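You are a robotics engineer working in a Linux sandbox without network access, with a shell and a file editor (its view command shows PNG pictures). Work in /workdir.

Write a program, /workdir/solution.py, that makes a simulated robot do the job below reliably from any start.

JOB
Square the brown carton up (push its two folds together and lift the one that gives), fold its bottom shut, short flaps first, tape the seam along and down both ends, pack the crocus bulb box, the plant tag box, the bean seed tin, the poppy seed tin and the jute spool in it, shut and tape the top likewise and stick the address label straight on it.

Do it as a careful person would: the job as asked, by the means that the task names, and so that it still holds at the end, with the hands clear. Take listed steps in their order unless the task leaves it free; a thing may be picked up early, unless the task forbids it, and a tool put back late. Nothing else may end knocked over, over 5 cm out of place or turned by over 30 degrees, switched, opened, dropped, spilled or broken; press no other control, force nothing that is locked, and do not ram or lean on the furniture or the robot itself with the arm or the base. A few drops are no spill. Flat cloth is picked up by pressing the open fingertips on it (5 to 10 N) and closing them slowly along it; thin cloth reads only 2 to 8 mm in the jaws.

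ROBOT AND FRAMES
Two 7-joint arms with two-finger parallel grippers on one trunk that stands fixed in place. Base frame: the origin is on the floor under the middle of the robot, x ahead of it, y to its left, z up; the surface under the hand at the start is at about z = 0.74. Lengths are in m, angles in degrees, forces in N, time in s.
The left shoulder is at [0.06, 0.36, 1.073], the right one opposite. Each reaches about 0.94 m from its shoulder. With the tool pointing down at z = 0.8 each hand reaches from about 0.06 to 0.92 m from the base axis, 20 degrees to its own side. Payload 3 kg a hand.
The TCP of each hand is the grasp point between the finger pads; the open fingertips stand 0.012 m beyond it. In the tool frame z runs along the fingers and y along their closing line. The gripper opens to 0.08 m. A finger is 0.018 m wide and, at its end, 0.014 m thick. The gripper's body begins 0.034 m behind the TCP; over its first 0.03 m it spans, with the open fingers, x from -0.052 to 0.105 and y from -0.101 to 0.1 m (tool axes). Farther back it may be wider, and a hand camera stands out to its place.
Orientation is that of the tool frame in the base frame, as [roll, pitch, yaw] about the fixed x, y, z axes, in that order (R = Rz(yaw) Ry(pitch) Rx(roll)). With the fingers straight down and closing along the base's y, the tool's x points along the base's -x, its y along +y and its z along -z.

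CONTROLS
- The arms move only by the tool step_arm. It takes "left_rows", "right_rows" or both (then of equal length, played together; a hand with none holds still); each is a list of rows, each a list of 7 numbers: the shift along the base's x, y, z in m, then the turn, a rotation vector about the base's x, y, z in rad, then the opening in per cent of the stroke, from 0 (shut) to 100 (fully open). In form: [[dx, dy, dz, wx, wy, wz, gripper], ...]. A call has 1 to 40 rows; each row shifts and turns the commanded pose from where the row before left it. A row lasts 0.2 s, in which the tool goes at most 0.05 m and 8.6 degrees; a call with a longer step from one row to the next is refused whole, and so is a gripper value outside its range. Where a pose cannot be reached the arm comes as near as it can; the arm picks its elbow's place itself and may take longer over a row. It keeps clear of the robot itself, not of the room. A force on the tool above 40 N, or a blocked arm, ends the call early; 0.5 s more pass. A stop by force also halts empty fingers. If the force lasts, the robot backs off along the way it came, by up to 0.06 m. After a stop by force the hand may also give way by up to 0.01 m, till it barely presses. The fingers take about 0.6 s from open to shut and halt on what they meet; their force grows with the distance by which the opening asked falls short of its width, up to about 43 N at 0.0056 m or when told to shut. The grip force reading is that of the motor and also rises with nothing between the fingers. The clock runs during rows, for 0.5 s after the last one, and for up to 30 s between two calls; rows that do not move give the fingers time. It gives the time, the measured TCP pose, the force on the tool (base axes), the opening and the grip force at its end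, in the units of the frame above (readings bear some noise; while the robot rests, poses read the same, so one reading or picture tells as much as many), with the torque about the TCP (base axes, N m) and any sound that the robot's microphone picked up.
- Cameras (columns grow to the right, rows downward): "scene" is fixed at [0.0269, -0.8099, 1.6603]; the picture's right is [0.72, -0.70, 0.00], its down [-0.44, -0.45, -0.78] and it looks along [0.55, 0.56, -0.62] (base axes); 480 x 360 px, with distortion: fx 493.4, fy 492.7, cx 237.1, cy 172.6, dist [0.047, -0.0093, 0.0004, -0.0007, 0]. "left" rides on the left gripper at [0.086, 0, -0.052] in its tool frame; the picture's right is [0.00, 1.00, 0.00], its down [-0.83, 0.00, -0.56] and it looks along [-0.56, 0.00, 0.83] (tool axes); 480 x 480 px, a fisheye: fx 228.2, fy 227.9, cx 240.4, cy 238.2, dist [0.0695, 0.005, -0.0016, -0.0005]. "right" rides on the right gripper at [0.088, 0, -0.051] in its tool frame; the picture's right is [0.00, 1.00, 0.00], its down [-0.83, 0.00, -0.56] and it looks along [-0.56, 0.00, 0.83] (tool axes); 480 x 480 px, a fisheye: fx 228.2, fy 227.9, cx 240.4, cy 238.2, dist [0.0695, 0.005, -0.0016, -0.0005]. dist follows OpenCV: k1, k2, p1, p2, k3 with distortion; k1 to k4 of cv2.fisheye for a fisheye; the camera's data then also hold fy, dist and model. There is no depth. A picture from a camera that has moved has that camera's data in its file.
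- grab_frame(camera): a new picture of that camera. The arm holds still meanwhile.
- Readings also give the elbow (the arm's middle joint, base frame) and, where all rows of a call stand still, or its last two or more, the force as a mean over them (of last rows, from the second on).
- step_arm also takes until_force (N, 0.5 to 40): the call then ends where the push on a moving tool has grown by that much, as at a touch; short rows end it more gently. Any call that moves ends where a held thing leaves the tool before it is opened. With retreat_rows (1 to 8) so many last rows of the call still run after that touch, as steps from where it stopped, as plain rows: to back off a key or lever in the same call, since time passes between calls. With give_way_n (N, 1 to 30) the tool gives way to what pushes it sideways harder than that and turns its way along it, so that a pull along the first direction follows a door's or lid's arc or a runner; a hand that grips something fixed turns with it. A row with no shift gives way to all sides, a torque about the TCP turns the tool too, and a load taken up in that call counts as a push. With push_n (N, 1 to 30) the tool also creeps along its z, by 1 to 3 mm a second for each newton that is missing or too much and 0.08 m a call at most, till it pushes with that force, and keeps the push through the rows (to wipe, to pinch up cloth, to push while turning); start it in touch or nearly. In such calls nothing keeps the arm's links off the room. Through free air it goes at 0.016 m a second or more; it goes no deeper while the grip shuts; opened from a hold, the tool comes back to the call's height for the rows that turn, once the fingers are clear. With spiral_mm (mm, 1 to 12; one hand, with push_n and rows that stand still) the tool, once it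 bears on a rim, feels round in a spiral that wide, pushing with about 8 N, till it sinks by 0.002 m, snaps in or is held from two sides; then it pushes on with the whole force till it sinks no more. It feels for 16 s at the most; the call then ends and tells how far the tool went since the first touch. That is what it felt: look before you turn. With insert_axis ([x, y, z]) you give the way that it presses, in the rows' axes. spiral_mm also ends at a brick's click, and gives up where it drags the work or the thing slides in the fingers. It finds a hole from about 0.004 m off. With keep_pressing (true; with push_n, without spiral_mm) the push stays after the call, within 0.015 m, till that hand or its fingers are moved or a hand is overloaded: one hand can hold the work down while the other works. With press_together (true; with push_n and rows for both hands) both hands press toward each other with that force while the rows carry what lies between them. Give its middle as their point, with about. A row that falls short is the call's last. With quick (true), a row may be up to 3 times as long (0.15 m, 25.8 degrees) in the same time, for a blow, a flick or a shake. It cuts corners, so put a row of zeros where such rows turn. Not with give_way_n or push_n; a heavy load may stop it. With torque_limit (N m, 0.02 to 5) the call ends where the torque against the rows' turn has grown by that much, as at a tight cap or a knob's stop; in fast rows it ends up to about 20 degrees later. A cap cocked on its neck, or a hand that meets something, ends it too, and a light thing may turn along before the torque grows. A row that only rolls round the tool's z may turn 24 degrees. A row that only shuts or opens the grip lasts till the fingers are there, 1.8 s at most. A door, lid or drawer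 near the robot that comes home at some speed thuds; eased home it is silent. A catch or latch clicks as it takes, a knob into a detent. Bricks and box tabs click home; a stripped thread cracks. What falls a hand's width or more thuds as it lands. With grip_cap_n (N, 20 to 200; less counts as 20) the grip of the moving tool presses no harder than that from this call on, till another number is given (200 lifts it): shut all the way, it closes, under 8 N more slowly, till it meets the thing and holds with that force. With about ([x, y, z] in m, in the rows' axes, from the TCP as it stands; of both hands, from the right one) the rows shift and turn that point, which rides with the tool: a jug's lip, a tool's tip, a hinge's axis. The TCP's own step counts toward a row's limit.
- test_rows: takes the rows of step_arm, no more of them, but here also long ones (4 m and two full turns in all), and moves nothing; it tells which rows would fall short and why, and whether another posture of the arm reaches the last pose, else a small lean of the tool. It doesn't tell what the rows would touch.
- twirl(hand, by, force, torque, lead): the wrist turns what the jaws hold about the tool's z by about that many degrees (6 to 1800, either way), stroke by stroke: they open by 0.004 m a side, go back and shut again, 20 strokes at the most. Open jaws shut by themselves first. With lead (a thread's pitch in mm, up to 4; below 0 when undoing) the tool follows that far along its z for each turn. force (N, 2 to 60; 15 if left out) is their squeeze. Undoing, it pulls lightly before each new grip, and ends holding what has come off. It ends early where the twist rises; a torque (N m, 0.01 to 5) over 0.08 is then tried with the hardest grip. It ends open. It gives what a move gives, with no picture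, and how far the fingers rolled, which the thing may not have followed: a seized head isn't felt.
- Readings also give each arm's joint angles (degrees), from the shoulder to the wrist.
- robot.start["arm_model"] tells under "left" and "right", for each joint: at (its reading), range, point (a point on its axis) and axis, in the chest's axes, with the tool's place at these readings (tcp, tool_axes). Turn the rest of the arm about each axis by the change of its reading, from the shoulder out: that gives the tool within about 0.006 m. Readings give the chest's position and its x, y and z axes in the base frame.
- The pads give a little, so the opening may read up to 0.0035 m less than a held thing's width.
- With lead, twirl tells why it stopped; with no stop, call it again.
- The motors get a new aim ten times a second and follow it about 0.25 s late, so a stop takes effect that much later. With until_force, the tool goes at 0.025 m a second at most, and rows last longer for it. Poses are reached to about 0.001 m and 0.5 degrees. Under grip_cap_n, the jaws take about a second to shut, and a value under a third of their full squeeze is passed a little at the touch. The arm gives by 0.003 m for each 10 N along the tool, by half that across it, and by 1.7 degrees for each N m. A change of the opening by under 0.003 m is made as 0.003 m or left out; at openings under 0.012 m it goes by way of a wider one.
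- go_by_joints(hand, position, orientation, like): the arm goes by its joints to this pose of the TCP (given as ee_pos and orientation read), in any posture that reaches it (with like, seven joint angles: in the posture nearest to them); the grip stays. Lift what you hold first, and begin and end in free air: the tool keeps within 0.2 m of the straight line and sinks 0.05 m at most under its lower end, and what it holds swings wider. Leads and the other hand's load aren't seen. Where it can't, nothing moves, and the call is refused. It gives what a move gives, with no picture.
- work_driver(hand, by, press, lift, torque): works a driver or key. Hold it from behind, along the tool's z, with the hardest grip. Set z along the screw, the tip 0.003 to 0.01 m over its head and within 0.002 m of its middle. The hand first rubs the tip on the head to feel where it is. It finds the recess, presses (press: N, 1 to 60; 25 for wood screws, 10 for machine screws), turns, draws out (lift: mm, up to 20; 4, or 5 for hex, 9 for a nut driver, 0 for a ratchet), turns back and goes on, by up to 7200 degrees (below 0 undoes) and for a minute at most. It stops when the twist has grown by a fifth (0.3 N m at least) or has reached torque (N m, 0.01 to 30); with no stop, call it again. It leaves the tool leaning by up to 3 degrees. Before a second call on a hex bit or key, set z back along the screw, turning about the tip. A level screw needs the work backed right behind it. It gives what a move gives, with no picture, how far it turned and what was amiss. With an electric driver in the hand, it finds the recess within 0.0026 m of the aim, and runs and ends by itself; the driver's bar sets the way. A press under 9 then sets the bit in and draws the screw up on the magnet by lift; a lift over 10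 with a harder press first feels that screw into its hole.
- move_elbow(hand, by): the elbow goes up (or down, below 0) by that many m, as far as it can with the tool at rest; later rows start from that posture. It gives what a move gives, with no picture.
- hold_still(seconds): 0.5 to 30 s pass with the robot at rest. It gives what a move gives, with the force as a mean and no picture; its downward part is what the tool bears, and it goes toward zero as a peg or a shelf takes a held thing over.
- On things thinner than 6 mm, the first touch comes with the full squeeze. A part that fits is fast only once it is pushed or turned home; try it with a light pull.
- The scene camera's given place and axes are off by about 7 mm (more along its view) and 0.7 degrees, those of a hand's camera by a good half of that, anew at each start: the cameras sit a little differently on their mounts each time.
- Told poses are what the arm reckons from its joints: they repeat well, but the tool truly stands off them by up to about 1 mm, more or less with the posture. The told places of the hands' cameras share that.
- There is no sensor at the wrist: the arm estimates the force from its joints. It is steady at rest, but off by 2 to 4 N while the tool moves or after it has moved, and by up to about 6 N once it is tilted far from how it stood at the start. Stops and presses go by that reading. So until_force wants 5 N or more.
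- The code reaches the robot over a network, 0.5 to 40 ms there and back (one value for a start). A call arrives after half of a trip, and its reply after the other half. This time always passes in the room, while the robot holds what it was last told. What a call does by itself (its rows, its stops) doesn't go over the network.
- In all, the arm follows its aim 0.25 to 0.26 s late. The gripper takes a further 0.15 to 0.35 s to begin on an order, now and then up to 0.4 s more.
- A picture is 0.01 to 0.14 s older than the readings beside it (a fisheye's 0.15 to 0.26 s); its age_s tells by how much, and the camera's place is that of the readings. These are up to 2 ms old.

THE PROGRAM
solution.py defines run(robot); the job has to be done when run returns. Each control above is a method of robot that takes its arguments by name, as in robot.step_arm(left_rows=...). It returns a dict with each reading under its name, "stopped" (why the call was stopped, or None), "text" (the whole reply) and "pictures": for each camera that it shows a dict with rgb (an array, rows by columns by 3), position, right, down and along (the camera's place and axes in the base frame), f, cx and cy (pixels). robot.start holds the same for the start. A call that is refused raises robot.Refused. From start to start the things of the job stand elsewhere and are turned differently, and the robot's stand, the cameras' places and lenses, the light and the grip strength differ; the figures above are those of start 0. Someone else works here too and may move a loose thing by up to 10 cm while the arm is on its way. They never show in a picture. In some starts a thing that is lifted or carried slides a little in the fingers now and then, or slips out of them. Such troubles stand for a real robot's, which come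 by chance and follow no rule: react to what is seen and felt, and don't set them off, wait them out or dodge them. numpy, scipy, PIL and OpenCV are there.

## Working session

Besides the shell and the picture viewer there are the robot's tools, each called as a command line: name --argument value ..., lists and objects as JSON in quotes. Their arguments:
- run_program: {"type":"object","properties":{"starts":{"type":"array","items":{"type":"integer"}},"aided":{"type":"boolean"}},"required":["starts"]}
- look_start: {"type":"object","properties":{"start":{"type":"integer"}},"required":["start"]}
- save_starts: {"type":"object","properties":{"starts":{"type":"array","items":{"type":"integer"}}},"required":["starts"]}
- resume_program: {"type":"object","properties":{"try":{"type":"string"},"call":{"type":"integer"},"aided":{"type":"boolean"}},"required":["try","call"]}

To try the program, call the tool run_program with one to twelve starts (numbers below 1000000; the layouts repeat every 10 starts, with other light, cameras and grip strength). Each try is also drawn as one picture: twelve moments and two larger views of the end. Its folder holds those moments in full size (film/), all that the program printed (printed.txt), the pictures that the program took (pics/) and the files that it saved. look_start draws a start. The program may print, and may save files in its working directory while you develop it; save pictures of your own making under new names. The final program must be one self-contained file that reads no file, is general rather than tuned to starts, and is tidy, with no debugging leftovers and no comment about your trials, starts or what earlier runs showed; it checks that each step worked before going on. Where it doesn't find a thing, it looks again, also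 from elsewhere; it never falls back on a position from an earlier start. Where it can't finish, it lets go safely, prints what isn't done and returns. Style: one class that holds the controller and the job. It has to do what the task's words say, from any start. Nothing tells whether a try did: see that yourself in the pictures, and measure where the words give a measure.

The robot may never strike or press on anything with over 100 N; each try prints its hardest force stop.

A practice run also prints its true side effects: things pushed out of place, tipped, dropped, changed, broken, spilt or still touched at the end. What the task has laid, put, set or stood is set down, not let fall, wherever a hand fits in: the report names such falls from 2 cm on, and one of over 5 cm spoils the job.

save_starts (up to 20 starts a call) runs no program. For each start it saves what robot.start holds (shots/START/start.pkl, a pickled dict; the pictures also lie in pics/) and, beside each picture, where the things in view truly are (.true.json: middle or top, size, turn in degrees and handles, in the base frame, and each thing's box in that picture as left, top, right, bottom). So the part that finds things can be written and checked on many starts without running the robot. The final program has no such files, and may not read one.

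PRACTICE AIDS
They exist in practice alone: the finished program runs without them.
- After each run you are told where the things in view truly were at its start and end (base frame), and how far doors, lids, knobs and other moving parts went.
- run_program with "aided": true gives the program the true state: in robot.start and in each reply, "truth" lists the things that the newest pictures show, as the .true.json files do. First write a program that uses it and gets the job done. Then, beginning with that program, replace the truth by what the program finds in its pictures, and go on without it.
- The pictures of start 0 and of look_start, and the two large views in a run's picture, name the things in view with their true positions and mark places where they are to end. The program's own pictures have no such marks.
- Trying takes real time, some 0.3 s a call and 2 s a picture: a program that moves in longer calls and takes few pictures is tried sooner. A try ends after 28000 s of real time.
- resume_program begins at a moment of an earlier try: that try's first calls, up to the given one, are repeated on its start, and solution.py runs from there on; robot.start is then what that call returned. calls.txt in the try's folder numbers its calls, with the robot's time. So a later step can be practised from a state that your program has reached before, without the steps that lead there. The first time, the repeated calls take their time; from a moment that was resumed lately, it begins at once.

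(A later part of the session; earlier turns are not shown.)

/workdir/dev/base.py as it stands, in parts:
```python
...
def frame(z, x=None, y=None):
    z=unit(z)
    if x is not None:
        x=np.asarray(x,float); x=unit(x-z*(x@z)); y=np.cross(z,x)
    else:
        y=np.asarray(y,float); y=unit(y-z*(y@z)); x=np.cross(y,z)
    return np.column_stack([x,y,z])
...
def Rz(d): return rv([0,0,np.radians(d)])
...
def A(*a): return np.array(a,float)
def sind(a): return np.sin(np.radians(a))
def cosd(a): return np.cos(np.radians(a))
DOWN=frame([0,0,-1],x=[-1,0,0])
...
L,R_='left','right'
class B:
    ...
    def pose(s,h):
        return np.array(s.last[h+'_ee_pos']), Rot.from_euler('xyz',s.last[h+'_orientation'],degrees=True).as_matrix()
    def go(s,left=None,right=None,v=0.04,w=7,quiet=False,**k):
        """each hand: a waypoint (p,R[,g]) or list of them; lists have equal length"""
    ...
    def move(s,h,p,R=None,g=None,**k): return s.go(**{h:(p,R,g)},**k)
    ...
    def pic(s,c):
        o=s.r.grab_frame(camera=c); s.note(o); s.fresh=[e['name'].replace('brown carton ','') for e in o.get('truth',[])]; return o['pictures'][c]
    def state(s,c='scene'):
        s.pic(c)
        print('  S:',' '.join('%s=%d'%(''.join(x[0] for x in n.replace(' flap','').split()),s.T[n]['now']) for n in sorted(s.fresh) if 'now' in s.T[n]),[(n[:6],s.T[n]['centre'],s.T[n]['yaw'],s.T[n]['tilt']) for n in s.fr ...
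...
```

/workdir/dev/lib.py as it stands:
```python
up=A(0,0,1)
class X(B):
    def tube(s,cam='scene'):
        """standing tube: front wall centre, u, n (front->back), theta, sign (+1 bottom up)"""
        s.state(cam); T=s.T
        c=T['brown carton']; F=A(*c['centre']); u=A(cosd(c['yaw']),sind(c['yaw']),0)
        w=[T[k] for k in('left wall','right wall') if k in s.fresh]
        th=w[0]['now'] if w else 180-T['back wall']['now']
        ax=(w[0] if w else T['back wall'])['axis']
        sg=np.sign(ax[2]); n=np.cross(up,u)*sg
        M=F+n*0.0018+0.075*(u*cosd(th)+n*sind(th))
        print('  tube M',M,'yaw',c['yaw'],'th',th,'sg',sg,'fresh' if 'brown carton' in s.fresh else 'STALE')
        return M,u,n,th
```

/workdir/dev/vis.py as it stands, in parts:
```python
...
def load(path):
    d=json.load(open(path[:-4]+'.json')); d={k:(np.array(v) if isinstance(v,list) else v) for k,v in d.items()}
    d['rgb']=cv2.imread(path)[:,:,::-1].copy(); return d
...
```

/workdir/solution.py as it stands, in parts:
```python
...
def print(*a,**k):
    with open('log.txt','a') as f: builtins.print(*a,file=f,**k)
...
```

```bash
cd /workdir; sed -n '/^def run/,$p' runs/011_start6/solution.py; sed -n '/^def run/,$p' runs/014_start6/solution.py; head -30 runs/011_start6/log.txt | cut -c1-250; grep -h -A12 '"green tape gun"' shots/*/pics/*.true.json | head -5; python3 - <<'E'
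import json,glob
for f in sorted(glob.glob('/workdir/shots/*/pics/*.true.json')):
    for t in json.load(open(f))['things']:
        if 'gun' in t['name']: print(f[15:],t)
E
```

```text
def run(robot):
    b=B(robot); up=A(0,0,1)
    b.move(R_,[0.6,-0.55,1.0],DOWN); b.pic(R_)
    g=b.T['green tape gun']; print(g)
    Q=Rz(g['yaw']); G=A(*g['centre'])
    Rg=Q@DOWN
    hp=A(*g['handles'][0]); p=hp+Q@A(0.052,0,0.002)
    b.move(R_,p+up*0.08,Rg,60); b.pic(R_)
    b.move(R_,p,Rg,60,v=0.02); b.pic(R_)
    b.move(R_,p,Rg,0); print(b.last['right_finger_force'])
    b.move(R_,p+up*0.05,Rg,0,v=0.015); o=robot.hold_still(seconds=1); print(o['right_contact_force'],o['right_torque'])
    b.state(R_)
    b.move(R_,p+up*0.25,Rg)
    phi=70
    R=frame([0,1,0],x=[-cosd(phi),0,sind(phi)])
    b.move(R_,A(0.66,-0.33,1.03),R)
    b.state(R_); print(b.T['green tape gun'])
    b.look(L,[0.68,-0.08,0.86],[0.68,-0.33,0.82])
    b.state(L); print(b.T['green tape gun'])
def run(robot):
    b=B(robot); up=A(0,0,1)
    RO=A(-0.185,-0.0325,0.002)
    def gun(c,phi):
        R=Rz(6)@frame([0,1,0],x=[-cosd(phi),0,sind(phi)]); return (A(*c)-R@RO,R)
    def F():
        o=b.last; print('     roller',b.pose(R_)[0]+b.pose(R_)[1]@RO,'tq',o['right_torque'],'ff',o['right_finger_force'])
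    b.move(L,*b.campose([0.62,0.06,0.93],[0.62,-0.138,0.75],up=(0,0,-1)))
    z=0.749+0.012
    P=lambda s,dz: A(0.622,-0.138,z+dz)+s*A(cosd(6),sind(6),0)
    b.go(right=gun(P(0.02,0.03),45)); F()
    b.go(right=gun(P(0.02,-0.008),45),v=0.003); F(); b.state(L)
    for s in (-0.01,-0.04,-0.08):
        b.go(right=gun(P(s,-0.008),45),v=0.005); F(); b.state(L)
    b.go(right=gun(P(-0.08,0.03),45),v=0.005); F(); b.state(L)
    b.go(right=gun(P(-0.12,0.1),45),v=0.02); F(); b.state(L)
r t 2.1 [ 0.6003 -0.5511  1.    ] e [ 0.3 -1.1  0. ] 0.3 F [-0.2, 1.8, 1.5] w 0.08 [-7, 9, -13, 118, 3, 53, -21]
{'name': 'green tape gun', 'centre': [0.731, -0.614, 0.769], 'size': [0.307, 0.125, 0.058], 'yaw': -8.0, 'tilt': 0, 'foot_top_z': [0.74, 0.798], 'handles': [[0.636, -0.619, 0.769]]}
r t 3.7 [ 0.6882 -0.6267  0.851 ] e [ 0.7 -0.5  0. ] 0.3 F [-0.7, 2.4, 0.8] w 0.0481 [-13, 40, -11, 95, 10, 46, -21]
r t 5.1 [ 0.6879 -0.6261  0.7701] e [ 0.4  0.1 -0.9] 0.2 F [-0.3, 1.0, 0.6] w 0.0481 [-14, 48, -10, 93, 12, 39, -22]
r t 6.8 [ 0.6877 -0.6264  0.7706] e [ 0.2 -0.2 -0.4] 0.2 F [-2.4, 2.5, 1.9] w 0.0221 [-14, 48, -10, 93, 11, 40, -22]
38.9
r t 8.1 [ 0.6874 -0.626   0.8206] e [-0.1  0.2 -0.4] 0.3 F [-0.2, 0.8, -4.5] w 0.0221 [-14, 42, -11, 95, 10, 44, -21]
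[-0.4, 0.6, -4.3] [0.05, 0.15, -0.23]
  S: bb=0 bt=0 bw=178 rb=0 rt=0 rw=2 [('brown ', [0.626, -0.173, 0.742], -84.0, 0), ('green ', [0.73, -0.614, 0.818], -8.0, 0)]
r t 11.2 [ 0.6871 -0.6262  1.0198] e [-0.4  0.  -1.2] 0.2 F [-0.3, 0.5, -2.9] w 0.0221 [-12, 26, -13, 90, 6, 64, -18]
r t 15.0 [ 0.6606 -0.33    1.0306] e [ 0.6 -0.   0.6] 0.2 F [0.8, 1.6, -5.2] w 0.0221 [-22, 31, 5, 103, 76, 101, 25]
  S: bb=0 bt=0 bw=178 fb=0 ft=0 lw=2 rw=2 [('brown ', [0.626, -0.173, 0.742], -84.0, 0), ('green ', [0.691, -0.328, 0.998], 0.0, 90)]
{'name': 'green tape gun', 'centre': [0.691, -0.328, 0.998], 'size': [0.307, 0.125, 0.058], 'yaw': 0.0, 'tilt': 90, 'foot_top_z': [0.833, 1.164], 'handles': [[0.643, -0.328, 1.08]]}
l t 18.7 [ 0.6804 -0.1782  0.8872] e [ 0.4 -0.7 -0.4] 0.3 F [-1.2, -0.2, 2.7] w 0.08 [6, 65, 46, 76, 4, 27, -72]
  S: bb=0 bt=0 bw=178 fb=0 ft=0 lb=0 lt=0 lw=2 rw=2 [('green ', [0.691, -0.329, 0.998], 0.0, 90)]
{'name': 'green tape gun', 'centre': [0.691, -0.329, 0.998], 'size': [0.307, 0.125, 0.058], 'yaw': 0.0, 'tilt': 90, 'foot_top_z': [0.833, 1.164], 'handles': [[0.643, -0.329, 1.08]]}
{"time_s": 0.0, "things": [{"name": "crocus bulb box", "centre": [0.592, 0.159, 0.76], "size": [0.07, 0.05, 0.04], "yaw": -44.0, "tilt": 0, "foot_top_z": [0.74, 0.78], "box": [166, 164, 223, 224]}, {"name": "brown carton inside", "top": [0.656, -0.053, 0.818], "size": [0.208, 0.138], "yaw": -112.0}, {"name": "plant tag box", "centre": [0.734, 0.127, 0.752], "size": [0.085, 0.036, 0.024], "yaw": 37.0, "tilt": 0, "foot_top_z": [0.74, 0.764], "box": [164, 239, 209, 282]}, {"name": "bean seed tin", "centre": [0.632, 0.267, 0.756], "size": [0.05, 0.05, 0.032], "yaw": -31.0, "tilt": 0, "foot_top_z": [0.74, 0.772], "box": [248, 199, 280, 233]}, {"name": "poppy seed tin", "centre": [0.78, 0.295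, 0.754], "size": [0.044, 0.044, 0.028], "yaw": -22.0, "tilt": 0, "foot_top_z": [0.74, 0.768], "box": [262, 268, 285, 292]}, {"name": "jute spool", "centre": [0.895, -0.13, 0.76], "size": [0.044, 0.044, 0.04], "yaw": 25.0, "tilt": 0, "foot_top_z": [0.74, 0.78], "box": [89, 297, 113, 321]}, {"name": "address label", "centre": [0.931, -0.277, 0.815], "size": [0.076, 0.114, 0.0], "yaw": -93.0, "tilt": 0, "foot_top_z": [0.814, 0.816], "box": [37, 312, 75, 340]}, {"name": "brown carton back wall", "centre": [0.64, -0.208, 0.751], "moves": "turns", "axis": [-0.93, 0.38, 0.0], "pivot": [0.599, -0.31, 0.749], "now": 178.0, "shut_open": [90.0, 0.0], "box": [-5, 175, 82, 257]}, {"name": "brown carton back top flap", "centre": [0.723, -0.242, 0.751], "handles": [[0.75, -0.253, 0.751]], "moves": "turns", "axis": [0.38, 0.93, 0.0], "pivot": [0.687, -0.227, 0.751], "now": 0.0, "shut_open": [90.0, 0.0], "box": [5, 225, 80, 279]}, {"name": "brown carton back bottom flap", "centre": [0.558, -0.175, 0.751], "handles": [[0.517, -0.196, 0.751]], "moves": "turns", "axis": [-0.38, -0.93, 0.0], "pivot": [0.593, -0.189, 0.751], "now": 0.0, "shut_open": [90.0, 0.0], "box": [-13, 134, 83, 223]}, {"name": "brown carton front top flap", "centre": [0.779, -0.103, 0.742], "handles": [[0.807, -0.114, 0.742]], "moves": "turns", "axis": [-0.38, -0.93, 0.0], "pivot": [0.744, -0.088, 0.742], "now": 0.0, "shut_open": [90.0, 0.0], "box": [77, 257, 141, 296]}, {"name": "brown carton left wall", "centre": [0.71, -0.037, 0.748], "moves": "turns", "axis": [-0.93, 0.38, 0.0], "pivot": [0.682, -0.106, 0.749], "now": 2.0, "shut_open": [90.0, 0.0], "box": [77, 219, 148, 276]}, {"name": "brown carton front bottom flap", "centre": [0.615, -0.036, 0.742], "handles": [[0.601, 0.008, 0.742]], "moves": "turns", "axis": [0.38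, 0.93, 0.0], "pivot": [0.65, -0.05, 0.742], "now": 0.0, "shut_open": [90.0, 0.0], "box": [46, 160, 156, 239]}, {"name": "brown carton left top flap", "centre": [0.789, -0.069, 0.748], "handles": [[0.816, -0.08, 0.748]], "moves": "turns", "axis": [0.38, 0.93, -0.03], "pivot": [0.754, -0.055, 0.748], "now": 0.0, "shut_open": [90.0, 0.0], "box": [79, 256, 141, 297]}, {"name": "brown carton left bottom flap", "centre": [0.632, -0.005, 0.748], "handles": [[0.595, -0.016, 0.749]], "moves": "turns", "axis": [-0.38, -0.93, 0.03], "pivot": [0.667, -0.019, 0.748], "now": 0.0, "shut_open": [90.0, 0.0], "box": [76, 180, 152, 243]}, {"name": "green tape gun", "centre": [0.734, -0.47, 0.769], "size": [0.307, 0.125, 0.058], "yaw": -1.0, "tilt": 0, "foot_top_z": [0.74, 0.798], "handles": [[0.64, -0.487, 0.769]], "box": [-42, 199, 18, 304]}]}
--
{"time_s": 0.0, "things": [{"name": "crocus bulb box", "centre": [0.592, 0.159, 0.76], "size": [0.07, 0.05, 0.04], "yaw": -44.0, "tilt": 0, "foot_top_z": [0.74, 0.78], "box": [444, 117, 505, 191]}, {"name": "brown carton inside", "top": [0.656, -0.053, 0.818], "size": [0.208, 0.138], "yaw": -112.0}, {"name": "plant tag box", "centre": [0.734, 0.127, 0.752], "size": [0.085, 0.036, 0.024], "yaw": 37.0, "tilt": 0, "foot_top_z": [0.74, 0.764], "box": [418, 201, 446, 251]}, {"name": "bean seed tin", "centre": [0.632, 0.267, 0.756], "size": [0.05, 0.05, 0.032], "yaw": -31.0, "tilt": 0, "foot_top_z": [0.74, 0.772], "box": [483, 166, 515, 203]}, {"name": "poppy seed tin", "centre": [0.78, 0.295, 0.754], "size": [0.044, 0.044, 0.028], "yaw": -22.0, "tilt": 0, "foot_top_z": [0.74, 0.768], "box": [464, 236, 486, 260]}, {"name": "jute spool", "centre": [0.895, -0.13, 0.76], "size": [0.044, 0.044, 0.04], "yaw": 25.0, "tilt": 0, "foot_top_z": [0.74, 0.78], "box":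 [275, 286, 303, 318]}, {"name": "address label", "centre": [0.931, -0.277, 0.815], "size": [0.076, 0.114, 0.0], "yaw": -93.0, "tilt": 0, "foot_top_z": [0.814, 0.816], "box": [185, 320, 231, 354]}, {"name": "brown carton back wall", "centre": [0.64, -0.208, 0.751], "moves": "turns", "axis": [-0.93, 0.38, 0.0], "pivot": [0.599, -0.31, 0.749], "now": 178.0, "shut_open": [90.0, 0.0], "box": [154, 94, 344, 224]}, {"name": "brown carton back top flap", "centre": [0.723, -0.242, 0.751], "handles": [[0.75, -0.253, 0.751]], "moves": "turns", "axis": [0.38, 0.93, 0.0], "pivot": [0.687, -0.227, 0.751], "now": 0.0, "shut_open": [90.0, 0.0], "box": [149, 171, 302, 261]}, {"name": "brown carton back bottom flap", "centre": [0.558, -0.175, 0.751], "handles": [[0.517, -0.196, 0.751]], "moves": "turns", "axis": [-0.38, -0.93, 0.0], "pivot": [0.593, -0.189, 0.751], "now": 0.0, "shut_open": [90.0, 0.0], "box": [176, 32, 375, 165]}, {"name": "brown carton front top flap", "centre": [0.779, -0.103, 0.742], "handles": [[0.807, -0.114, 0.742]], "moves": "turns", "axis": [-0.38, -0.93, 0.0], "pivot": [0.744, -0.088, 0.742], "now": 0.0, "shut_open": [90.0, 0.0], "box": [281, 224, 346, 281]}, {"name": "brown carton left wall", "centre": [0.71, -0.037, 0.748], "moves": "turns", "axis": [-0.93, 0.38, 0.0], "pivot": [0.682, -0.106, 0.749], "now": 2.0, "shut_open": [90.0, 0.0], "box": [305, 163, 408, 250]}, {"name": "brown carton front bottom flap", "centre": [0.615, -0.036, 0.742], "handles": [[0.601, 0.008, 0.742]], "moves": "turns", "axis": [0.38, 0.93, 0.0], "pivot": [0.65, -0.05, 0.742], "now": 0.0, "shut_open": [90.0, 0.0], "box": [334, 108, 434, 174]}, {"name": "brown carton left top flap", "centre": [0.789, -0.069, 0.748], "handles": [[0.816, -0.08, 0.748]], "moves": "turns", "axis": [0.38,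 0.93, -0.03], "pivot": [0.754, -0.055, 0.748], "now": 0.0, "shut_open": [90.0, 0.0], "box": [283, 223, 373, 281]}, {"name": "brown carton left bottom flap", "centre": [0.632, -0.005, 0.748], "handles": [[0.595, -0.016, 0.749]], "moves": "turns", "axis": [-0.38, -0.93, 0.03], "pivot": [0.667, -0.019, 0.748], "now": 0.0, "shut_open": [90.0, 0.0], "box": [335, 111, 436, 207]}, {"name": "green tape gun", "centre": [0.734, -0.47, 0.769], "size": [0.307, 0.125, 0.058], "yaw": -1.0, "tilt": 0, "foot_top_z": [0.74, 0.798], "handles": [[0.64, -0.487, 0.769]], "box": [28, 123, 136, 313]}]}
--
{"time_s": 0.0, "things": [{"name": "crocus bulb box", "centre": [0.592, 0.159, 0.76], "size": [0.07, 0.05, 0.04], "yaw": -44.0, "tilt": 0, "foot_top_z": [0.74, 0.78]}, {"name": "brown carton inside", "top": [0.656, -0.053, 0.818], "size": [0.208, 0.138], "yaw": -112.0}, {"name": "plant tag box", "centre": [0.734, 0.127, 0.752], "size": [0.085, 0.036, 0.024], "yaw": 37.0, "tilt": 0, "foot_top_z": [0.74, 0.764]}, {"name": "bean seed tin", "centre": [0.632, 0.267, 0.756], "size": [0.05, 0.05, 0.032], "yaw": -31.0, "tilt": 0, "foot_top_z": [0.74, 0.772], "box": [165, 239, 172, 250]}, {"name": "poppy seed tin", "centre": [0.78, 0.295, 0.754], "size": [0.044, 0.044, 0.028], "yaw": -22.0, "tilt": 0, "foot_top_z": [0.74, 0.768], "box": [143, 209, 149, 224]}, {"name": "jute spool", "centre": [0.895, -0.13, 0.76], "size": [0.044, 0.044, 0.04], "yaw": 25.0, "tilt": 0, "foot_top_z": [0.74, 0.78], "box": [238, 142, 250, 157]}, {"name": "address label", "centre": [0.931, -0.277, 0.815], "size": [0.076, 0.114, 0.0], "yaw": -93.0, "tilt": 0, "foot_top_z": [0.814, 0.816], "box": [259, 108, 290, 134]}, {"name": "brown carton back wall", "centre": [0.64, -0.208, 0.751], "moves": "turns", "axis": [-0.93, 0.38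, 0.0], "pivot": [0.599, -0.31, 0.749], "now": 178.0, "shut_open": [90.0, 0.0], "box": [263, 179, 329, 208]}, {"name": "brown carton back top flap", "centre": [0.723, -0.242, 0.751], "handles": [[0.75, -0.253, 0.751]], "moves": "turns", "axis": [0.38, 0.93, 0.0], "pivot": [0.687, -0.227, 0.751], "now": 0.0, "shut_open": [90.0, 0.0], "box": [262, 163, 323, 183]}, {"name": "brown carton back bottom flap", "centre": [0.558, -0.175, 0.751], "handles": [[0.517, -0.196, 0.751]], "moves": "turns", "axis": [-0.38, -0.93, 0.0], "pivot": [0.593, -0.189, 0.751], "now": 0.0, "shut_open": [90.0, 0.0], "box": [268, 203, 332, 227]}, {"name": "brown carton front top flap", "centre": [0.779, -0.103, 0.742], "handles": [[0.807, -0.114, 0.742]], "moves": "turns", "axis": [-0.38, -0.93, 0.0], "pivot": [0.744, -0.088, 0.742], "now": 0.0, "shut_open": [90.0, 0.0], "box": [222, 168, 265, 183]}, {"name": "brown carton left wall", "centre": [0.71, -0.037, 0.748], "moves": "turns", "axis": [-0.93, 0.38, 0.0], "pivot": [0.682, -0.106, 0.749], "now": 2.0, "shut_open": [90.0, 0.0], "box": [230, 184, 266, 208]}, {"name": "brown carton front bottom flap", "centre": [0.615, -0.036, 0.742], "handles": [[0.601, 0.008, 0.742]], "moves": "turns", "axis": [0.38, 0.93, 0.0], "pivot": [0.65, -0.05, 0.742], "now": 0.0, "shut_open": [90.0, 0.0], "box": [237, 208, 289, 230]}, {"name": "brown carton left top flap", "centre": [0.789, -0.069, 0.748], "handles": [[0.816, -0.08, 0.748]], "moves": "turns", "axis": [0.38, 0.93, -0.03], "pivot": [0.754, -0.055, 0.748], "now": 0.0, "shut_open": [90.0, 0.0], "box": [222, 168, 263, 187]}, {"name": "brown carton left bottom flap", "centre": [0.632, -0.005, 0.748], "handles": [[0.595, -0.016, 0.749]], "moves": "turns", "axis": [-0.38, -0.93, 0.03], "pivot": [0.667, -0.019, 0.748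], "now": 0.0, "shut_open": [90.0, 0.0], "box": [237, 207, 268, 228]}, {"name": "green tape gun", "centre": [0.734, -0.47, 0.769], "size": [0.307, 0.125, 0.058], "yaw": -1.0, "tilt": 0, "foot_top_z": [0.74, 0.798], "handles": [[0.64, -0.487, 0.769]], "box": [339, 155, 373, 178]}]}
13/pics/000_left.true.json {'name': 'green tape gun', 'centre': [0.734, -0.47, 0.769], 'size': [0.307, 0.125, 0.058], 'yaw': -1.0, 'tilt': 0, 'foot_top_z': [0.74, 0.798], 'handles': [[0.64, -0.487, 0.769]], 'box': [-42, 199, 18, 304]}
13/pics/000_right.true.json {'name': 'green tape gun', 'centre': [0.734, -0.47, 0.769], 'size': [0.307, 0.125, 0.058], 'yaw': -1.0, 'tilt': 0, 'foot_top_z': [0.74, 0.798], 'handles': [[0.64, -0.487, 0.769]], 'box': [28, 123, 136, 313]}
13/pics/000_scene.true.json {'name': 'green tape gun', 'centre': [0.734, -0.47, 0.769], 'size': [0.307, 0.125, 0.058], 'yaw': -1.0, 'tilt': 0, 'foot_top_z': [0.74, 0.798], 'handles': [[0.64, -0.487, 0.769]], 'box': [339, 155, 373, 178]}
14/pics/000_left.true.json {'name': 'green tape gun', 'centre': [0.748, -0.545, 0.769], 'size': [0.307, 0.125, 0.058], 'yaw': 13.0, 'tilt': 0, 'foot_top_z': [0.74, 0.798], 'handles': [[0.661, -0.583, 0.769]], 'box': [-42, 222, 4, 302]}
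14/pics/000_right.true.json {'name': 'green tape gun', 'centre': [0.748, -0.545, 0.769], 'size': [0.307, 0.125, 0.058], 'yaw': 13.0, 'tilt': 0, 'foot_top_z': [0.74, 0.798], 'handles': [[0.661, -0.583, 0.769]], 'box': [64, 216, 165, 320]}
14/pics/000_scene.true.json {'name': 'green tape gun', 'centre': [0.748, -0.545, 0.769], 'size': [0.307, 0.125, 0.058], 'yaw': 13.0, 'tilt': 0, 'foot_top_z': [0.74, 0.798], 'handles': [[0.661, -0.583, 0.769]], 'box': [340, 331, 447, 363]}
```

```bash
cd /workdir
cat >> dev/lib.py <<'E'
RO=A(-0.185,-0.0325,0.002)
def gunpose(c,phi,u):
    n=np.cross(up,u); R=frame(n,x=-u*cosd(phi)+up*sind(phi)); return (np.asarray(c)-R@RO,R)
E
cat > dev/e1.py <<'E'
def run(robot):
    b=X(robot); Z=0.74
    b.go((b.cmd[L][0]+A(0,0.02,0.04),None),(b.cmd[R_][0]+A(0,-0.02,0.04),None),v=0.01)
    b.go((b.cmd[L][0]+A(0,0.06,0.06),None),(b.cmd[R_][0]+A(0,-0.06,0.06),None),v=0.02)
    b.go((A(0.55,0.1,1.05),DOWN),(A(0.6,-0.55,1.0),DOWN))
    M,u,n,th=b.tube(); O=A(M[0],M[1],0.9205)
    b.pic(R_); g=b.T['green tape gun']; print(g)
    Q=Rz(g['yaw']); Rg=Q@DOWN; p=A(*g['handles'][0])+Q@A(0.052,0,0.002)
    b.move(R_,p+up*0.08,Rg,60); b.move(R_,p,Rg,60,v=0.02); b.move(R_,p,Rg,0)
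    b.move(R_,p+up*0.05,Rg,0,v=0.015); b.move(R_,p+up*0.3,Rg)
    b.go(right=gunpose(O+0.1*u-0.15*n+0.1*up,70,u))
    def hold(dz,g):
        R=frame(-up*cosd(20)+u*sind(20),x=-u); return (O-0.085*u+dz*up-R@A(0,0,0.012)+up*0.003,R,g)
    b.go(left=hold(0.08,70)); b.state(L)
    b.go(left=[hold(0.035,70)],v=0.02); b.go(left=[hold(0.015,60),hold(-0.006,55)],v=0.008); b.state(L); b.state()
E
cat dev/base.py dev/lib.py dev/e1.py > solution.py
```

```text
(no output)
```

resume_program --try "026_start6" --call 169 --aided true

```text
start 6: the program ran to its end; ended at 204 s after 17 calls; force stops 0; side effects: seed carton back bottom is still touched; seed carton front bottom is still touched; sp gun is still touched; picture: runs/027_start6/film.png
truly, at the start (base frame, m): brown carton middle [0.626, -0.173, 0.742], turned -84.0 degrees; crocus bulb box middle [0.869, -0.008, 0.76], turned -49.0 degrees; brown carton inside top [0.582, -0.178, 0.818], turned -84.0 degrees; plant tag box middle [0.745, 0.189, 0.752], turned 18.0 degrees; bean seed tin middle [0.597, 0.163, 0.756], turned 68.0 degrees; poppy seed tin middle [0.841, 0.138, 0.754], turned 164.0 degrees; jute spool middle [0.836, -0.171, 0.76], turned 46.0 degrees; address label middle [0.922, -0.396, 0.815], turned -90.0 degrees; brown carton back bottom flap middle [0.554, -0.332, 0.751], turned to 0.0 degrees (shut 90.0, open 0.0); brown carton front bottom flap middle [0.538, -0.183, 0.742], turned to 0.0 degrees (shut 90.0, open 0.0); brown carton left bottom flap middle [0.538, -0.147, 0.748], turned to 0.0 degrees (shut 90.0, open 0.0); brown carton back wall middle [0.642, -0.322, 0.751], turned to 178.0 degrees (shut 90.0, open 0.0); brown carton left top flap middle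 [0.707, -0.129, 0.748], turned to 0.0 degrees (shut 90.0, open 0.0); brown carton left wall middle [0.622, -0.138, 0.748], turned to 2.0 degrees (shut 90.0, open 0.0); brown carton right wall middle [0.646, -0.357, 0.744], turned to 2.0 degrees (shut 90.0, open 0.0); brown carton front top flap middle [0.714, -0.163, 0.742], turned to 0.0 degrees (shut 90.0, open 0.0)
truly, at the end (base frame, m): brown carton middle [0.637, -0.226, 0.866], turned -18.0 degrees; brown carton inside top [0.661, -0.153, 0.911], turned -18.0 degrees; plant tag box middle [0.745, 0.189, 0.752], turned 18.0 degrees; bean seed tin middle [0.597, 0.163, 0.756], turned 68.0 degrees; poppy seed tin middle [0.841, 0.138, 0.754], turned 164.0 degrees; address label middle [0.922, -0.396, 0.815], turned -90.0 degrees; brown carton left bottom flap middle [0.591, -0.13, 0.913], turned to 90.0 degrees (shut 90.0, open 0.0); green tape gun middle [0.707, -0.341, 1.168], turned -16.0 degrees; brown carton left wall middle [0.555, -0.118, 0.866], turned to 89.6 degrees (shut 90.0, open 0.0); brown carton front bottom flap middle [0.649, -0.19, 0.917], turned to 89.7 degrees (shut 90.0, open 0.0); brown carton back bottom flap middle [0.673, -0.116, 0.917], turned to 90.3 degrees (shut 90.0, open 0.0); brown carton back wall middle [0.685, -0.08, 0.866], turned to 90.4 degrees (shut 90.0, open 0.0); brown carton left top flap middle [0.555, -0.118, 0.781], turned to -0.1 degrees (shut 90.0, open 0.0); brown carton front top flap middle [0.637, -0.225, 0.778], turned to 1.4 degrees (shut 90.0, open 0.0)
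truly, parts that move: brown carton back bottom flap turns from 90 (shut) to 0 (open) degrees: 0 at the start, -33 to 90.3 on the way, 90.3 at the end; brown carton front bottom flap turns from 90 (shut) to 0 (open) degrees: 0 at the start, -33.3 to 90.3 on the way, 89.7 at the end; brown carton left bottom flap turns from 90 (shut) to 0 (open) degrees: 0 at the start, 0 to 91 on the way, 90 at the end; brown carton back wall turns from 90 (shut) to 0 (open) degrees: 178 at the start, 90.3 to 178 on the way, 90.4 at the end; brown carton left top flap turns from 90 (shut) to 0 (open) degrees: 0 at the start, -0.1 to 0 on the way, -0.1 at the end; brown carton left wall turns from 90 (shut) to 0 (open) degrees: 2 at the start, 2 to 89.7 on the way, 89.6 at the end; brown carton right wall turns from 90 (shut) to 0 (open) degrees: 2 at the start, 2 to 89.6 on the way, 89.6 at the end; brown carton front top flap turns from 90 (shut) to 0 (open) degrees: 0 at the start, 0 to 2.1 on the way, 1.4 at the end
```

```bash
cd /workdir; cut -c1-170 runs/027_start6/log.txt; tail -1 runs/027_start6/calls.txt; python3 dev/vis.py 027 3 1.0 ' -5:'
```

```text
l t 181.2 [ 0.664  -0.131   0.9709] e [-0.7 -1.  -4.4] 0.2 F [-1.7, 0.7, 2.2] w 0.0559 [4, 53, 46, 74, -8, 54, -70]
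r t 181.2 [ 0.6522 -0.2111  0.9697] e [-0.2  1.5 -3.6] 0.3 F [0.6, 2.6, 0.5] w 0.0559 [-36, 20, 48, 122, 23, 34, -83]
l t 182.8 [ 0.6642 -0.071   1.0308] e [-0.5 -1.  -4.5] 0.2 F [-1.8, 0.6, 0.5] w 0.0559 [-6, 44, 50, 82, -4, 58, -73]
r t 182.8 [ 0.6527 -0.2715  1.0305] e [ 0.3  1.1 -2.8] 0.3 F [0.6, 1.2, 1.0] w 0.0559 [-44, 11, 49, 120, 28, 46, -89]
l t 186.5 [0.5483 0.0986 1.0455] e [-1.7 -1.4 -4.5] 0.4 F [-2.1, 0.8, 1.4] w 0.0559 [-6, 3, 34, 119, -2, 58, 30]
r t 186.5 [ 0.5991 -0.5477  0.9968] e [-0.9  2.3 -3.2] 0.2 F [-0.4, 1.8, 1.8] w 0.0559 [-45, 10, 27, 119, -5, 52, -16]
  S: bb=43 bt=1 bw=90 fb=51 lb=87 lt=0 lw=89 [('brown ', [0.635, -0.242, 0.866], -16.0, 90), ('green ', [0.731, -0.614, 0.769], -8.0, 0)]
  tube M [ 0.6569 -0.1684  0.866 ] yaw -16.0 th 89.4 sg 1.0 fresh
{'name': 'green tape gun', 'centre': [0.731, -0.614, 0.769], 'size': [0.307, 0.125, 0.058], 'yaw': -8.0, 'tilt': 0, 'foot_top_z': [0.74, 0.798], 'handles': [[0.636, -0.61
r t 188.1 [ 0.6868 -0.6242  0.8472] e [-0.7  2.  -3.8] 0.3 F [-0.4, 0.2, 1.4] w 0.0478 [-40, 41, 20, 95, -18, 47, -4]
r t 189.4 [ 0.6869 -0.6243  0.7678] e [-0.6  1.9 -3.2] 0.2 F [-0.7, 2.0, 1.3] w 0.0478 [-39, 50, 18, 93, -22, 40, -2]
r t 191.1 [ 0.6867 -0.6243  0.7676] e [-0.8  1.9 -3.4] 0.2 F [-3.9, 2.4, 6.3] w 0.0221 [-39, 50, 18, 93, -22, 41, -2]
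r t 192.4 [ 0.687  -0.6237  0.8176] e [-0.5  2.5 -3.4] 0.4 F [-0.1, 0.7, -4.3] w 0.0221 [-40, 44, 20, 95, -20, 45, -3]
r t 194.5 [ 0.6857 -0.6238  1.0677] e [-1.8  2.4 -3.3] 0.3 F [-1.0, 1.7, -4.0] w 0.0221 [-43, 26, 26, 86, -12, 71, -8]
r t 198.6 [ 0.6787 -0.3319  1.2021] e [-1.   1.1 -3.4] 0.1 F [0.1, 2.2, -4.5] w 0.0221 [-55, 13, 42, 110, 83, 84, 40]
l t 200.8 [ 0.5697 -0.1454  1.0096] e [-1.6 -1.6 -5.2] 0.4 F [-0.5, -1.7, 1.5] w 0.0559 [17, 29, 34, 97, -36, 45, 53]
  S: bb=43 bw=90 fb=51 lb=87 lt=0 lw=89 rb=86 [('brown ', [0.635, -0.242, 0.866], -16.0, 90), ('green ', [0.708, -0.342, 1.168], -16.0, 90)]
l t 202.0 [ 0.5691 -0.1455  0.9662] e [-2.2 -1.7 -3.6] 0.3 F [-0.3, -2.0, 4.3] w 0.0559 [19, 32, 31, 99, -40, 41, 56]
l t 203.7 [ 0.5689 -0.1464  0.933 ] e [-2.4 -2.6  4.2] 0.6 F [-3.4, 0.9, 16.1] w 0.0435 [21, 35, 29, 99, -42, 38, 58]
  S: bb=90 bw=90 fb=89 lb=90 lt=0 lw=89 rb=90 [('brown ', [0.637, -0.226, 0.866], -18.0, 90), ('green ', [0.707, -0.341, 1.168], -16.0, 90)]
  S: bb=90 bw=90 fb=89 ft=1 lb=90 lt=0 lw=89 rw=89 [('brown ', [0.637, -0.226, 0.866], -18.0, 90), ('green ', [0.707, -0.341, 1.168], -16.0, 90)]
186 203.8 s grab_frame
/workdir/runs/027_start6 ['212_scene', '213_right', '222_left', '225_left', '226_scene']
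```

View /workdir/v/m.png

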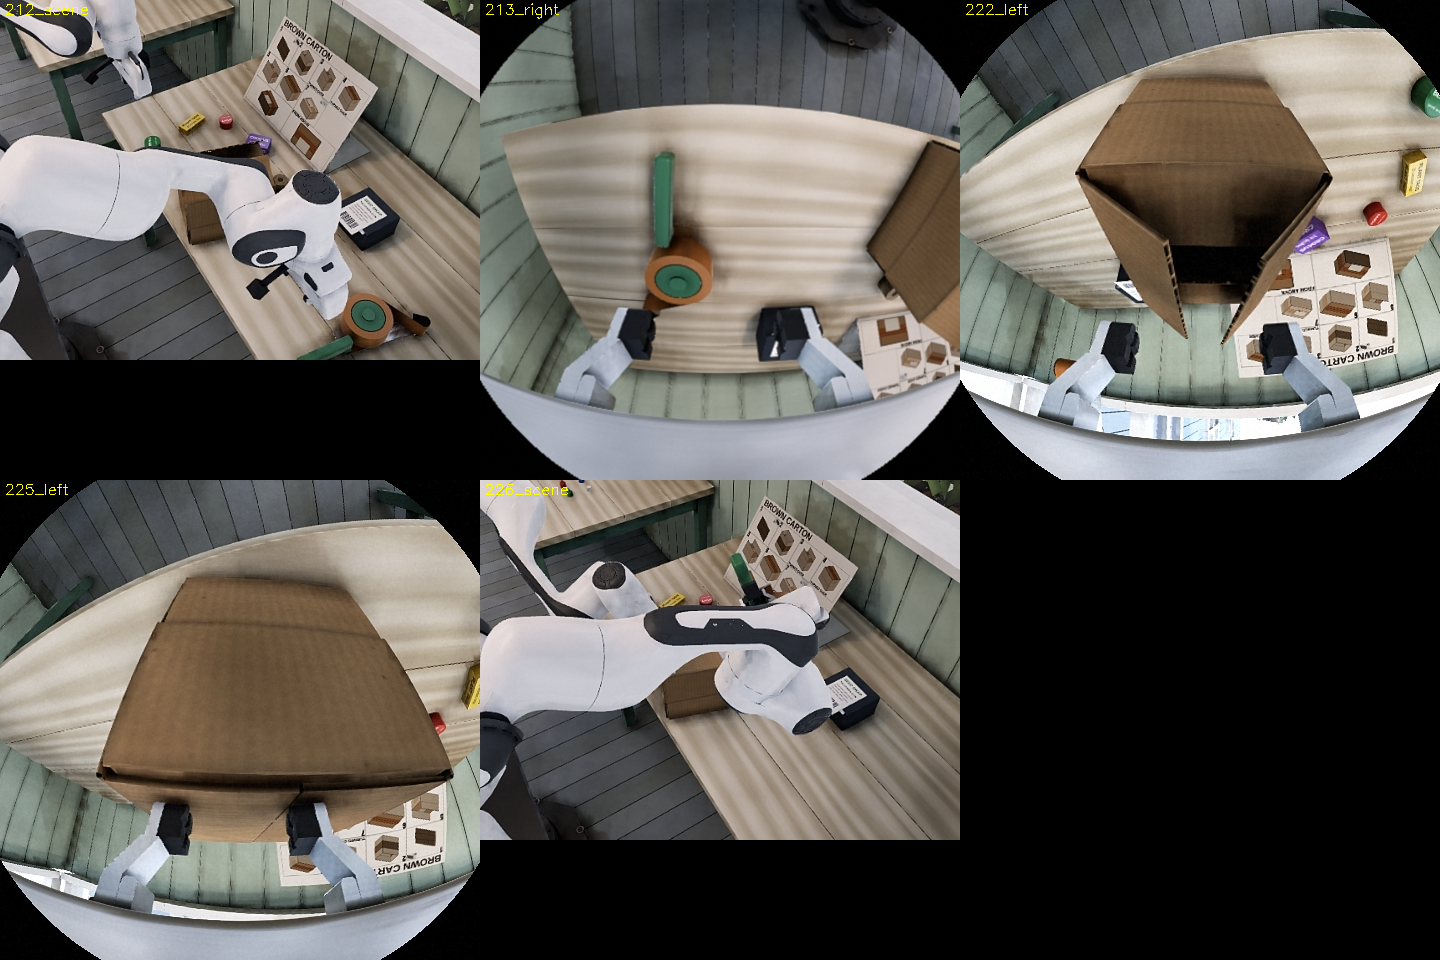

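```bash
cd /workdir
cat >> dev/lib.py <<'E'
def _sync(s,*hs):
    for h in hs: s.cmd[h]=s.pose(h)
X.sync=_sync
E
cat > dev/e1.py <<'E'
def run(robot):
    b=X(robot); Z=0.74
    M,u,n,th=b.tube(); O=A(M[0],M[1],0.9205)
    def G(s,z,phi): return gunpose(O+s*u+z*up,phi,u)
    def F():
        o=b.last; c=b.pose(R_)[0]+b.pose(R_)[1]@RO-O; print('     roller s,n,z',np.round(A(c@u,c@n,c[2])*1000,1),'tq',o['right_torque'],'FL',o['left_contact_force'])
    b.go(right=G(0.15,0.05,95)); F()
    b.go(right=G(0.145,-0.05,100),v=0.02); F(); b.state(R_)
    b.go(right=G(0.1255-0.004,-0.05,100),v=0.004); F(); b.state(R_)
    b.go(right=G(0.1255-0.004,-0.03,100),v=0.005); F(); b.state(R_)
    b.go(right=G(0.1255-0.004,0,100),v=0.005); F(); b.state(R_)
    b.go(right=[G(0.1135+0.008*cosd(a),0.008*sind(a),100-a/3) for a in (30,60,90)],v=0.005); F(); b.state(R_)
    b.go(right=G(0.06,0.008,70),v=0.008); F(); b.state(R_); b.state()
E
cat dev/base.py dev/lib.py dev/e1.py > solution.py
cat > dev/last.sh <<'E'
#!/bin/bash
# last.sh cols scale slice
r=$(ls -td /workdir/runs/*/ | head -1); cut -c1-${W:-170} $r/log.txt; tail -1 $r/calls.txt; cd /workdir; python3 dev/vis.py last "$@"
E
chmod +x dev/last.sh
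```

```text
(no output)
```

resume_program --try "027_start6" --call 186 --aided true

```text
start 6: the program ran to its end; ended at 218 s after 15 calls; force stops 0; side effects: seed carton back bottom is still touched; seed carton front bottom is still touched; picture: runs/028_start6/film.png
truly, at the start (base frame, m): brown carton middle [0.626, -0.173, 0.742], turned -84.0 degrees; crocus bulb box middle [0.869, -0.008, 0.76], turned -49.0 degrees; brown carton inside top [0.582, -0.178, 0.818], turned -84.0 degrees; plant tag box middle [0.745, 0.189, 0.752], turned 18.0 degrees; bean seed tin middle [0.597, 0.163, 0.756], turned 68.0 degrees; poppy seed tin middle [0.841, 0.138, 0.754], turned 164.0 degrees; jute spool middle [0.836, -0.171, 0.76], turned 46.0 degrees; address label middle [0.922, -0.396, 0.815], turned -90.0 degrees; brown carton back bottom flap middle [0.554, -0.332, 0.751], turned to 0.0 degrees (shut 90.0, open 0.0); brown carton front bottom flap middle [0.538, -0.183, 0.742], turned to 0.0 degrees (shut 90.0, open 0.0); brown carton left bottom flap middle [0.538, -0.147, 0.748], turned to 0.0 degrees (shut 90.0, open 0.0); brown carton back wall middle [0.642, -0.322, 0.751], turned to 178.0 degrees (shut 90.0, open 0.0); brown carton left top flap middle [0.707, -0.129, 0.748], turned to 0.0 degrees (shut 90.0, open 0.0); brown carton left wall middle [0.622, -0.138, 0.748], turned to 2.0 degrees (shut 90.0, open 0.0); brown carton right wall middle [0.646, -0.357, 0.744], turned to 2.0 degrees (shut 90.0, open 0.0); brown carton front top flap middle [0.714, -0.163, 0.742], turned to 0.0 degrees (shut 90.0, open 0.0)
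truly, at the end (base frame, m): brown carton middle [0.639, -0.225, 0.866], turned -18.0 degrees; crocus bulb box middle [0.869, -0.008, 0.76], turned -49.0 degrees; brown carton inside top [0.662, -0.152, 0.911], turned -18.0 degrees; plant tag box middle [0.745, 0.189, 0.752], turned 18.0 degrees; bean seed tin middle [0.597, 0.163, 0.756], turned 68.0 degrees; poppy seed tin middle [0.841, 0.138, 0.754], turned 164.0 degrees; jute spool middle [0.836, -0.171, 0.76], turned 46.0 degrees; address label middle [0.922, -0.396, 0.815], turned -90.0 degrees; brown carton left bottom flap middle [0.592, -0.13, 0.913], turned to 90.0 degrees (shut 90.0, open 0.0); brown carton left wall middle [0.556, -0.118, 0.866], turned to 89.6 degrees (shut 90.0, open 0.0); brown carton front bottom flap middle [0.65, -0.189, 0.917], turned to 89.9 degrees (shut 90.0, open 0.0); brown carton back bottom flap middle [0.674, -0.115, 0.917], turned to 90.3 degrees (shut 90.0, open 0.0); brown carton back wall middle [0.686, -0.079, 0.866], turned to 90.4 degrees (shut 90.0, open 0.0); brown carton left top flap middle [0.556, -0.118, 0.782], turned to -0.1 degrees (shut 90.0, open 0.0); brown carton right bottom flap middle [0.733, -0.174, 0.913], turned to 90.0 degrees (shut 90.0, open 0.0); brown carton front top flap middle [0.639, -0.224, 0.778], turned to 1.3 degrees (shut 90.0, open 0.0)
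truly, parts that move: brown carton back bottom flap turns from 90 (shut) to 0 (open) degrees: 0 at the start, 0 to 90.3 on the way, 90.3 at the end; brown carton front bottom flap turns from 90 (shut) to 0 (open) degrees: 0 at the start, 0 to 90.3 on the way, 89.9 at the end; brown carton left bottom flap turns from 90 (shut) to 0 (open) degrees: 0 at the start, 0 to 90 on the way, 90 at the end; brown carton back wall turns from 90 (shut) to 0 (open) degrees: 178 at the start, 90.2 to 178 on the way, 90.4 at the end; brown carton left top flap turns from 90 (shut) to 0 (open) degrees: 0 at the start, -0.1 to 0 on the way, -0.1 at the end; brown carton left wall turns from 90 (shut) to 0 (open) degrees: 2 at the start, 2 to 89.8 on the way, 89.6 at the end; brown carton right wall turns from 90 (shut) to 0 (open) degrees: 2 at the start, 2 to 89.6 on the way, 89.6 at the end; brown carton front top flap turns from 90 (shut) to 0 (open) degrees: 0 at the start, 0 to 2.1 on the way, 1.3 at the end
```

```bash
cd /workdir; dev/last.sh 3 1.0 ' -6:'
```

```text
  S: bb=90 bt=2 bw=90 fb=89 ft=1 rb=90 [('brown ', [0.639, -0.225, 0.866], -18.0, 90)]
  tube M [ 0.6632 -0.1521  0.866 ] yaw -18.0 th 89.6 sg 1.0 fresh
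r t 204.3 [ 0.8516 -0.2155  1.1525] e [ 0.2 -0.1  0.5] 0.5 F [0.7, 1.6, 0.1] w 0.0 [-28, 46, 41, 73, 71, 60, 73]
     roller s,n,z [149.   -1.   50.9] tq [-0.25, -0.13, -0.28] FL [-3.5, -0.8, 17.8]
r t 206.1 [ 0.8621 -0.2176  1.0474] e [0.6 1.  0.4] 0.1 F [1.2, 2.7, 0.1] w 0.0 [-26, 56, 38, 71, 71, 61, 70]
     roller s,n,z [145.2   1.3 -49.6] tq [-0.12, -0.1, -0.15] FL [-3.1, 0.5, 18.0]
  S: bb=90 bt=2 bw=90 fb=89 rb=90 rt=0 rw=89 []
r t 207.8 [ 0.8397 -0.2105  1.047 ] e [ 0.5  0.9 -0. ] 0.1 F [0.3, 2.7, 0.6] w 0.0 [-28, 52, 40, 79, 74, 59, 67]
     roller s,n,z [121.7   1.2 -50. ] tq [-0.08, -0.11, -0.34] FL [-2.4, -0.1, 17.1]
  S: bb=90 bt=2 bw=90 fb=89 rb=90 rt=0 rw=89 []
r t 209.2 [ 0.8397 -0.2109  1.067 ] e [ 0.5  0.5 -0. ] 0.1 F [-0.2, 3.2, -1.7] w 0.0 [-28, 50, 40, 79, 74, 59, 68]
     roller s,n,z [121.6   0.5 -29.9] tq [0.02, -0.15, -0.57] FL [-2.6, -0.1, 17.5]
  S: bb=90 bt=2 bw=90 fb=89 rb=90 rt=0 rw=89 []
r t 211.0 [ 0.8394 -0.2103  1.0973] e [0.2 1.1 0.3] 0.1 F [0.8, 3.7, -0.2] w 0.0 [-29, 48, 41, 79, 74, 60, 71]
     roller s,n,z [121.4   1.1   0.3] tq [-0.23, 0.08, -0.48] FL [-2.6, -0.1, 17.6]
  S: bb=90 bt=2 bw=90 fb=89 rb=90 rt=0 rw=89 []
r t 216.1 [ 0.7401 -0.1788  1.1139] e [0.7 0.2 0.4] 0.5 F [1.3, 3.3, 0.6] w 0.0 [-42, 32, 52, 105, 85, 57, 31]
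     roller s,n,z [112.8  -0.3   8.2] tq [-0.11, 0.01, -0.21] FL [-2.0, -0.4, 17.0]
  S: bb=90 bt=2 bw=90 fb=89 lb=90 lw=89 rb=90 []
r t 218.1 [ 0.6889 -0.1617  1.1138] e [0.4 0.8 0.3] 0.5 F [1.1, 3.3, -0.2] w 0.0 [-47, 23, 56, 116, 92, 59, 26]
     roller s,n,z [58.8  0.   8.1] tq [-0.36, -0.05, -0.25] FL [-2.2, -0.4, 17.2]
  S: bb=90 bt=2 bw=90 fb=89 lb=90 rb=90 []
  S: bb=90 bw=90 fb=89 ft=1 lb=90 lt=0 lw=89 rb=90 [('brown ', [0.639, -0.225, 0.866], -18.0, 90)]
201 218.2 s grab_frame
/workdir/runs/028_start6 ['235_right', '237_right', '239_right', '242_right', '244_right', '245_scene']
```

View /workdir/v/m.png

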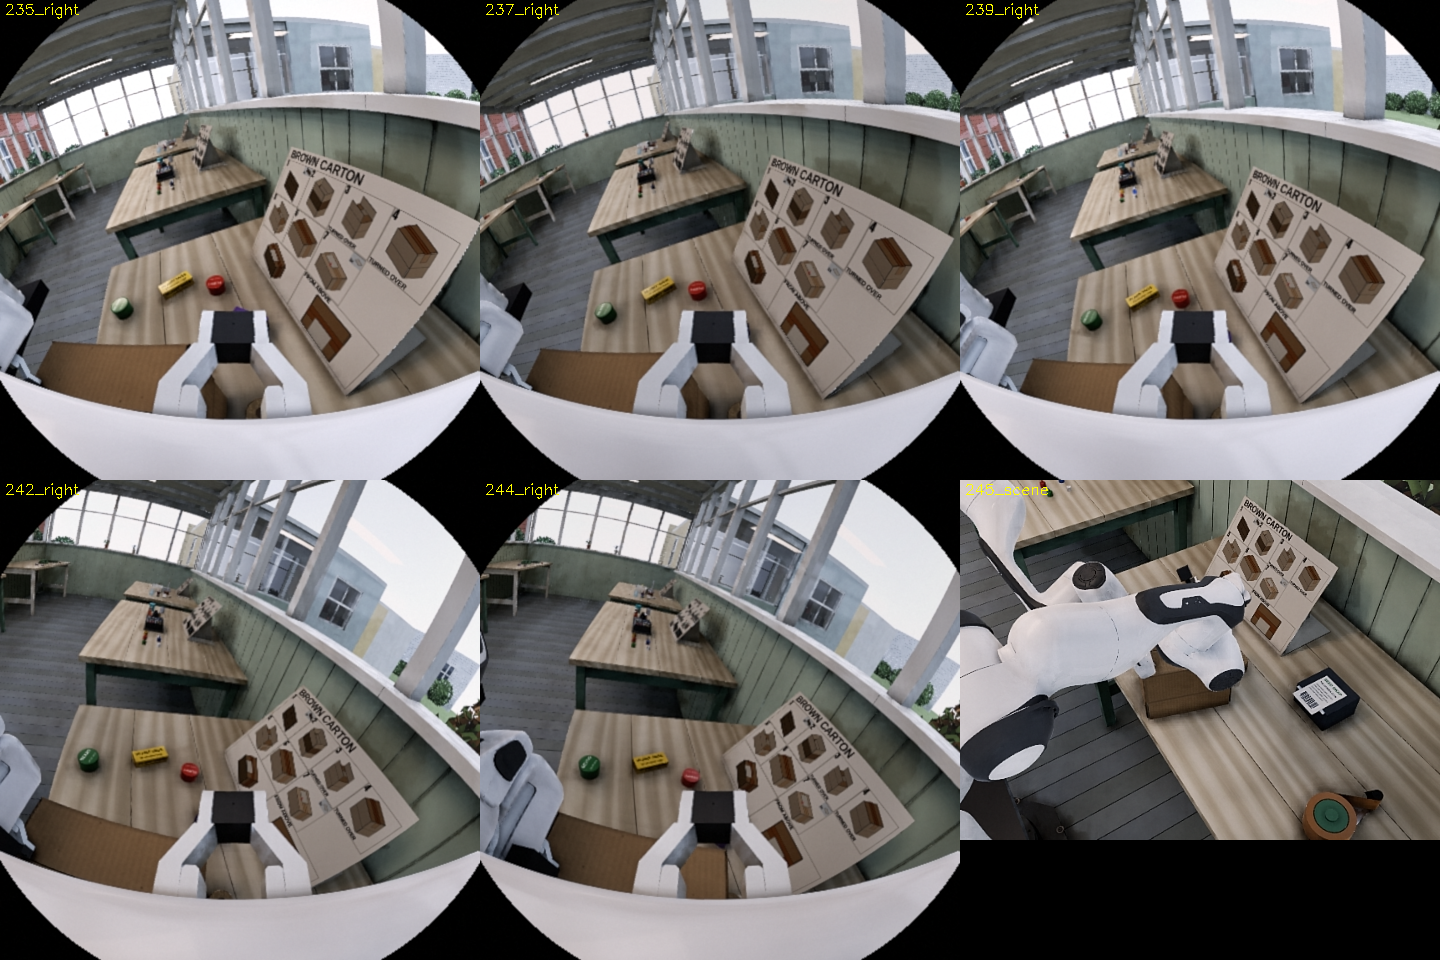

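```bash
cd /workdir; ls runs/028_start6/pics runs/028_start6/film; cat runs/028_start6/printed.txt; sed -n 168,188p runs/028_start6/calls.txt | tr '\n' ';'; echo; sed -n 168,188p runs/027_start6/calls.txt | tr '\n' ';'
```

```text
runs/028_start6/film:
00_180s.png
01_189s.png
02_189s.png
03_200s.png
04_203s.png
05_203s.png
06_203s.png
07_203s.png
08_216s.png
09_218s.png
10_218s.png
11_218s.png

runs/028_start6/pics:
229_scene.json
229_scene.png
230_scene.json
230_scene.png
233_right.json
233_right.png
235_right.json
235_right.png
237_right.json
237_right.png
239_right.json
239_right.png
242_right.json
242_right.png
244_right.json
244_right.png
245_scene.json
245_scene.png
168 179.6 s grab_frame;169 179.7 s grab_frame;170 181.2 s step_arm;171 182.8 s step_arm;172 186.5 s step_arm;173 186.5 s grab_frame;174 186.6 s grab_frame;175 188.1 s step_arm;176 189.4 s step_arm;177 191.1 s step_arm;178 192.4 s step_arm;179 193.7 s step_arm;180 197.7 s step_arm;181 199.6 s step_arm;182 199.6 s grab_frame;183 200.8 s step_arm;184 202.5 s step_arm;185 202.5 s grab_frame;186 202.5 s grab_frame;187 202.6 s grab_frame;188 204.3 s step_arm;
168 179.6 s grab_frame;169 179.7 s grab_frame;170 181.2 s step_arm;171 182.8 s step_arm;172 186.5 s step_arm;173 186.5 s grab_frame;174 186.6 s grab_frame;175 188.1 s step_arm;176 189.4 s step_arm;177 191.1 s step_arm;178 192.4 s step_arm;179 194.5 s step_arm;180 198.6 s step_arm;181 200.8 s step_arm;182 200.9 s grab_frame;183 202.0 s step_arm;184 203.7 s step_arm;185 203.8 s grab_frame;186 203.8 s grab_frame;
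```

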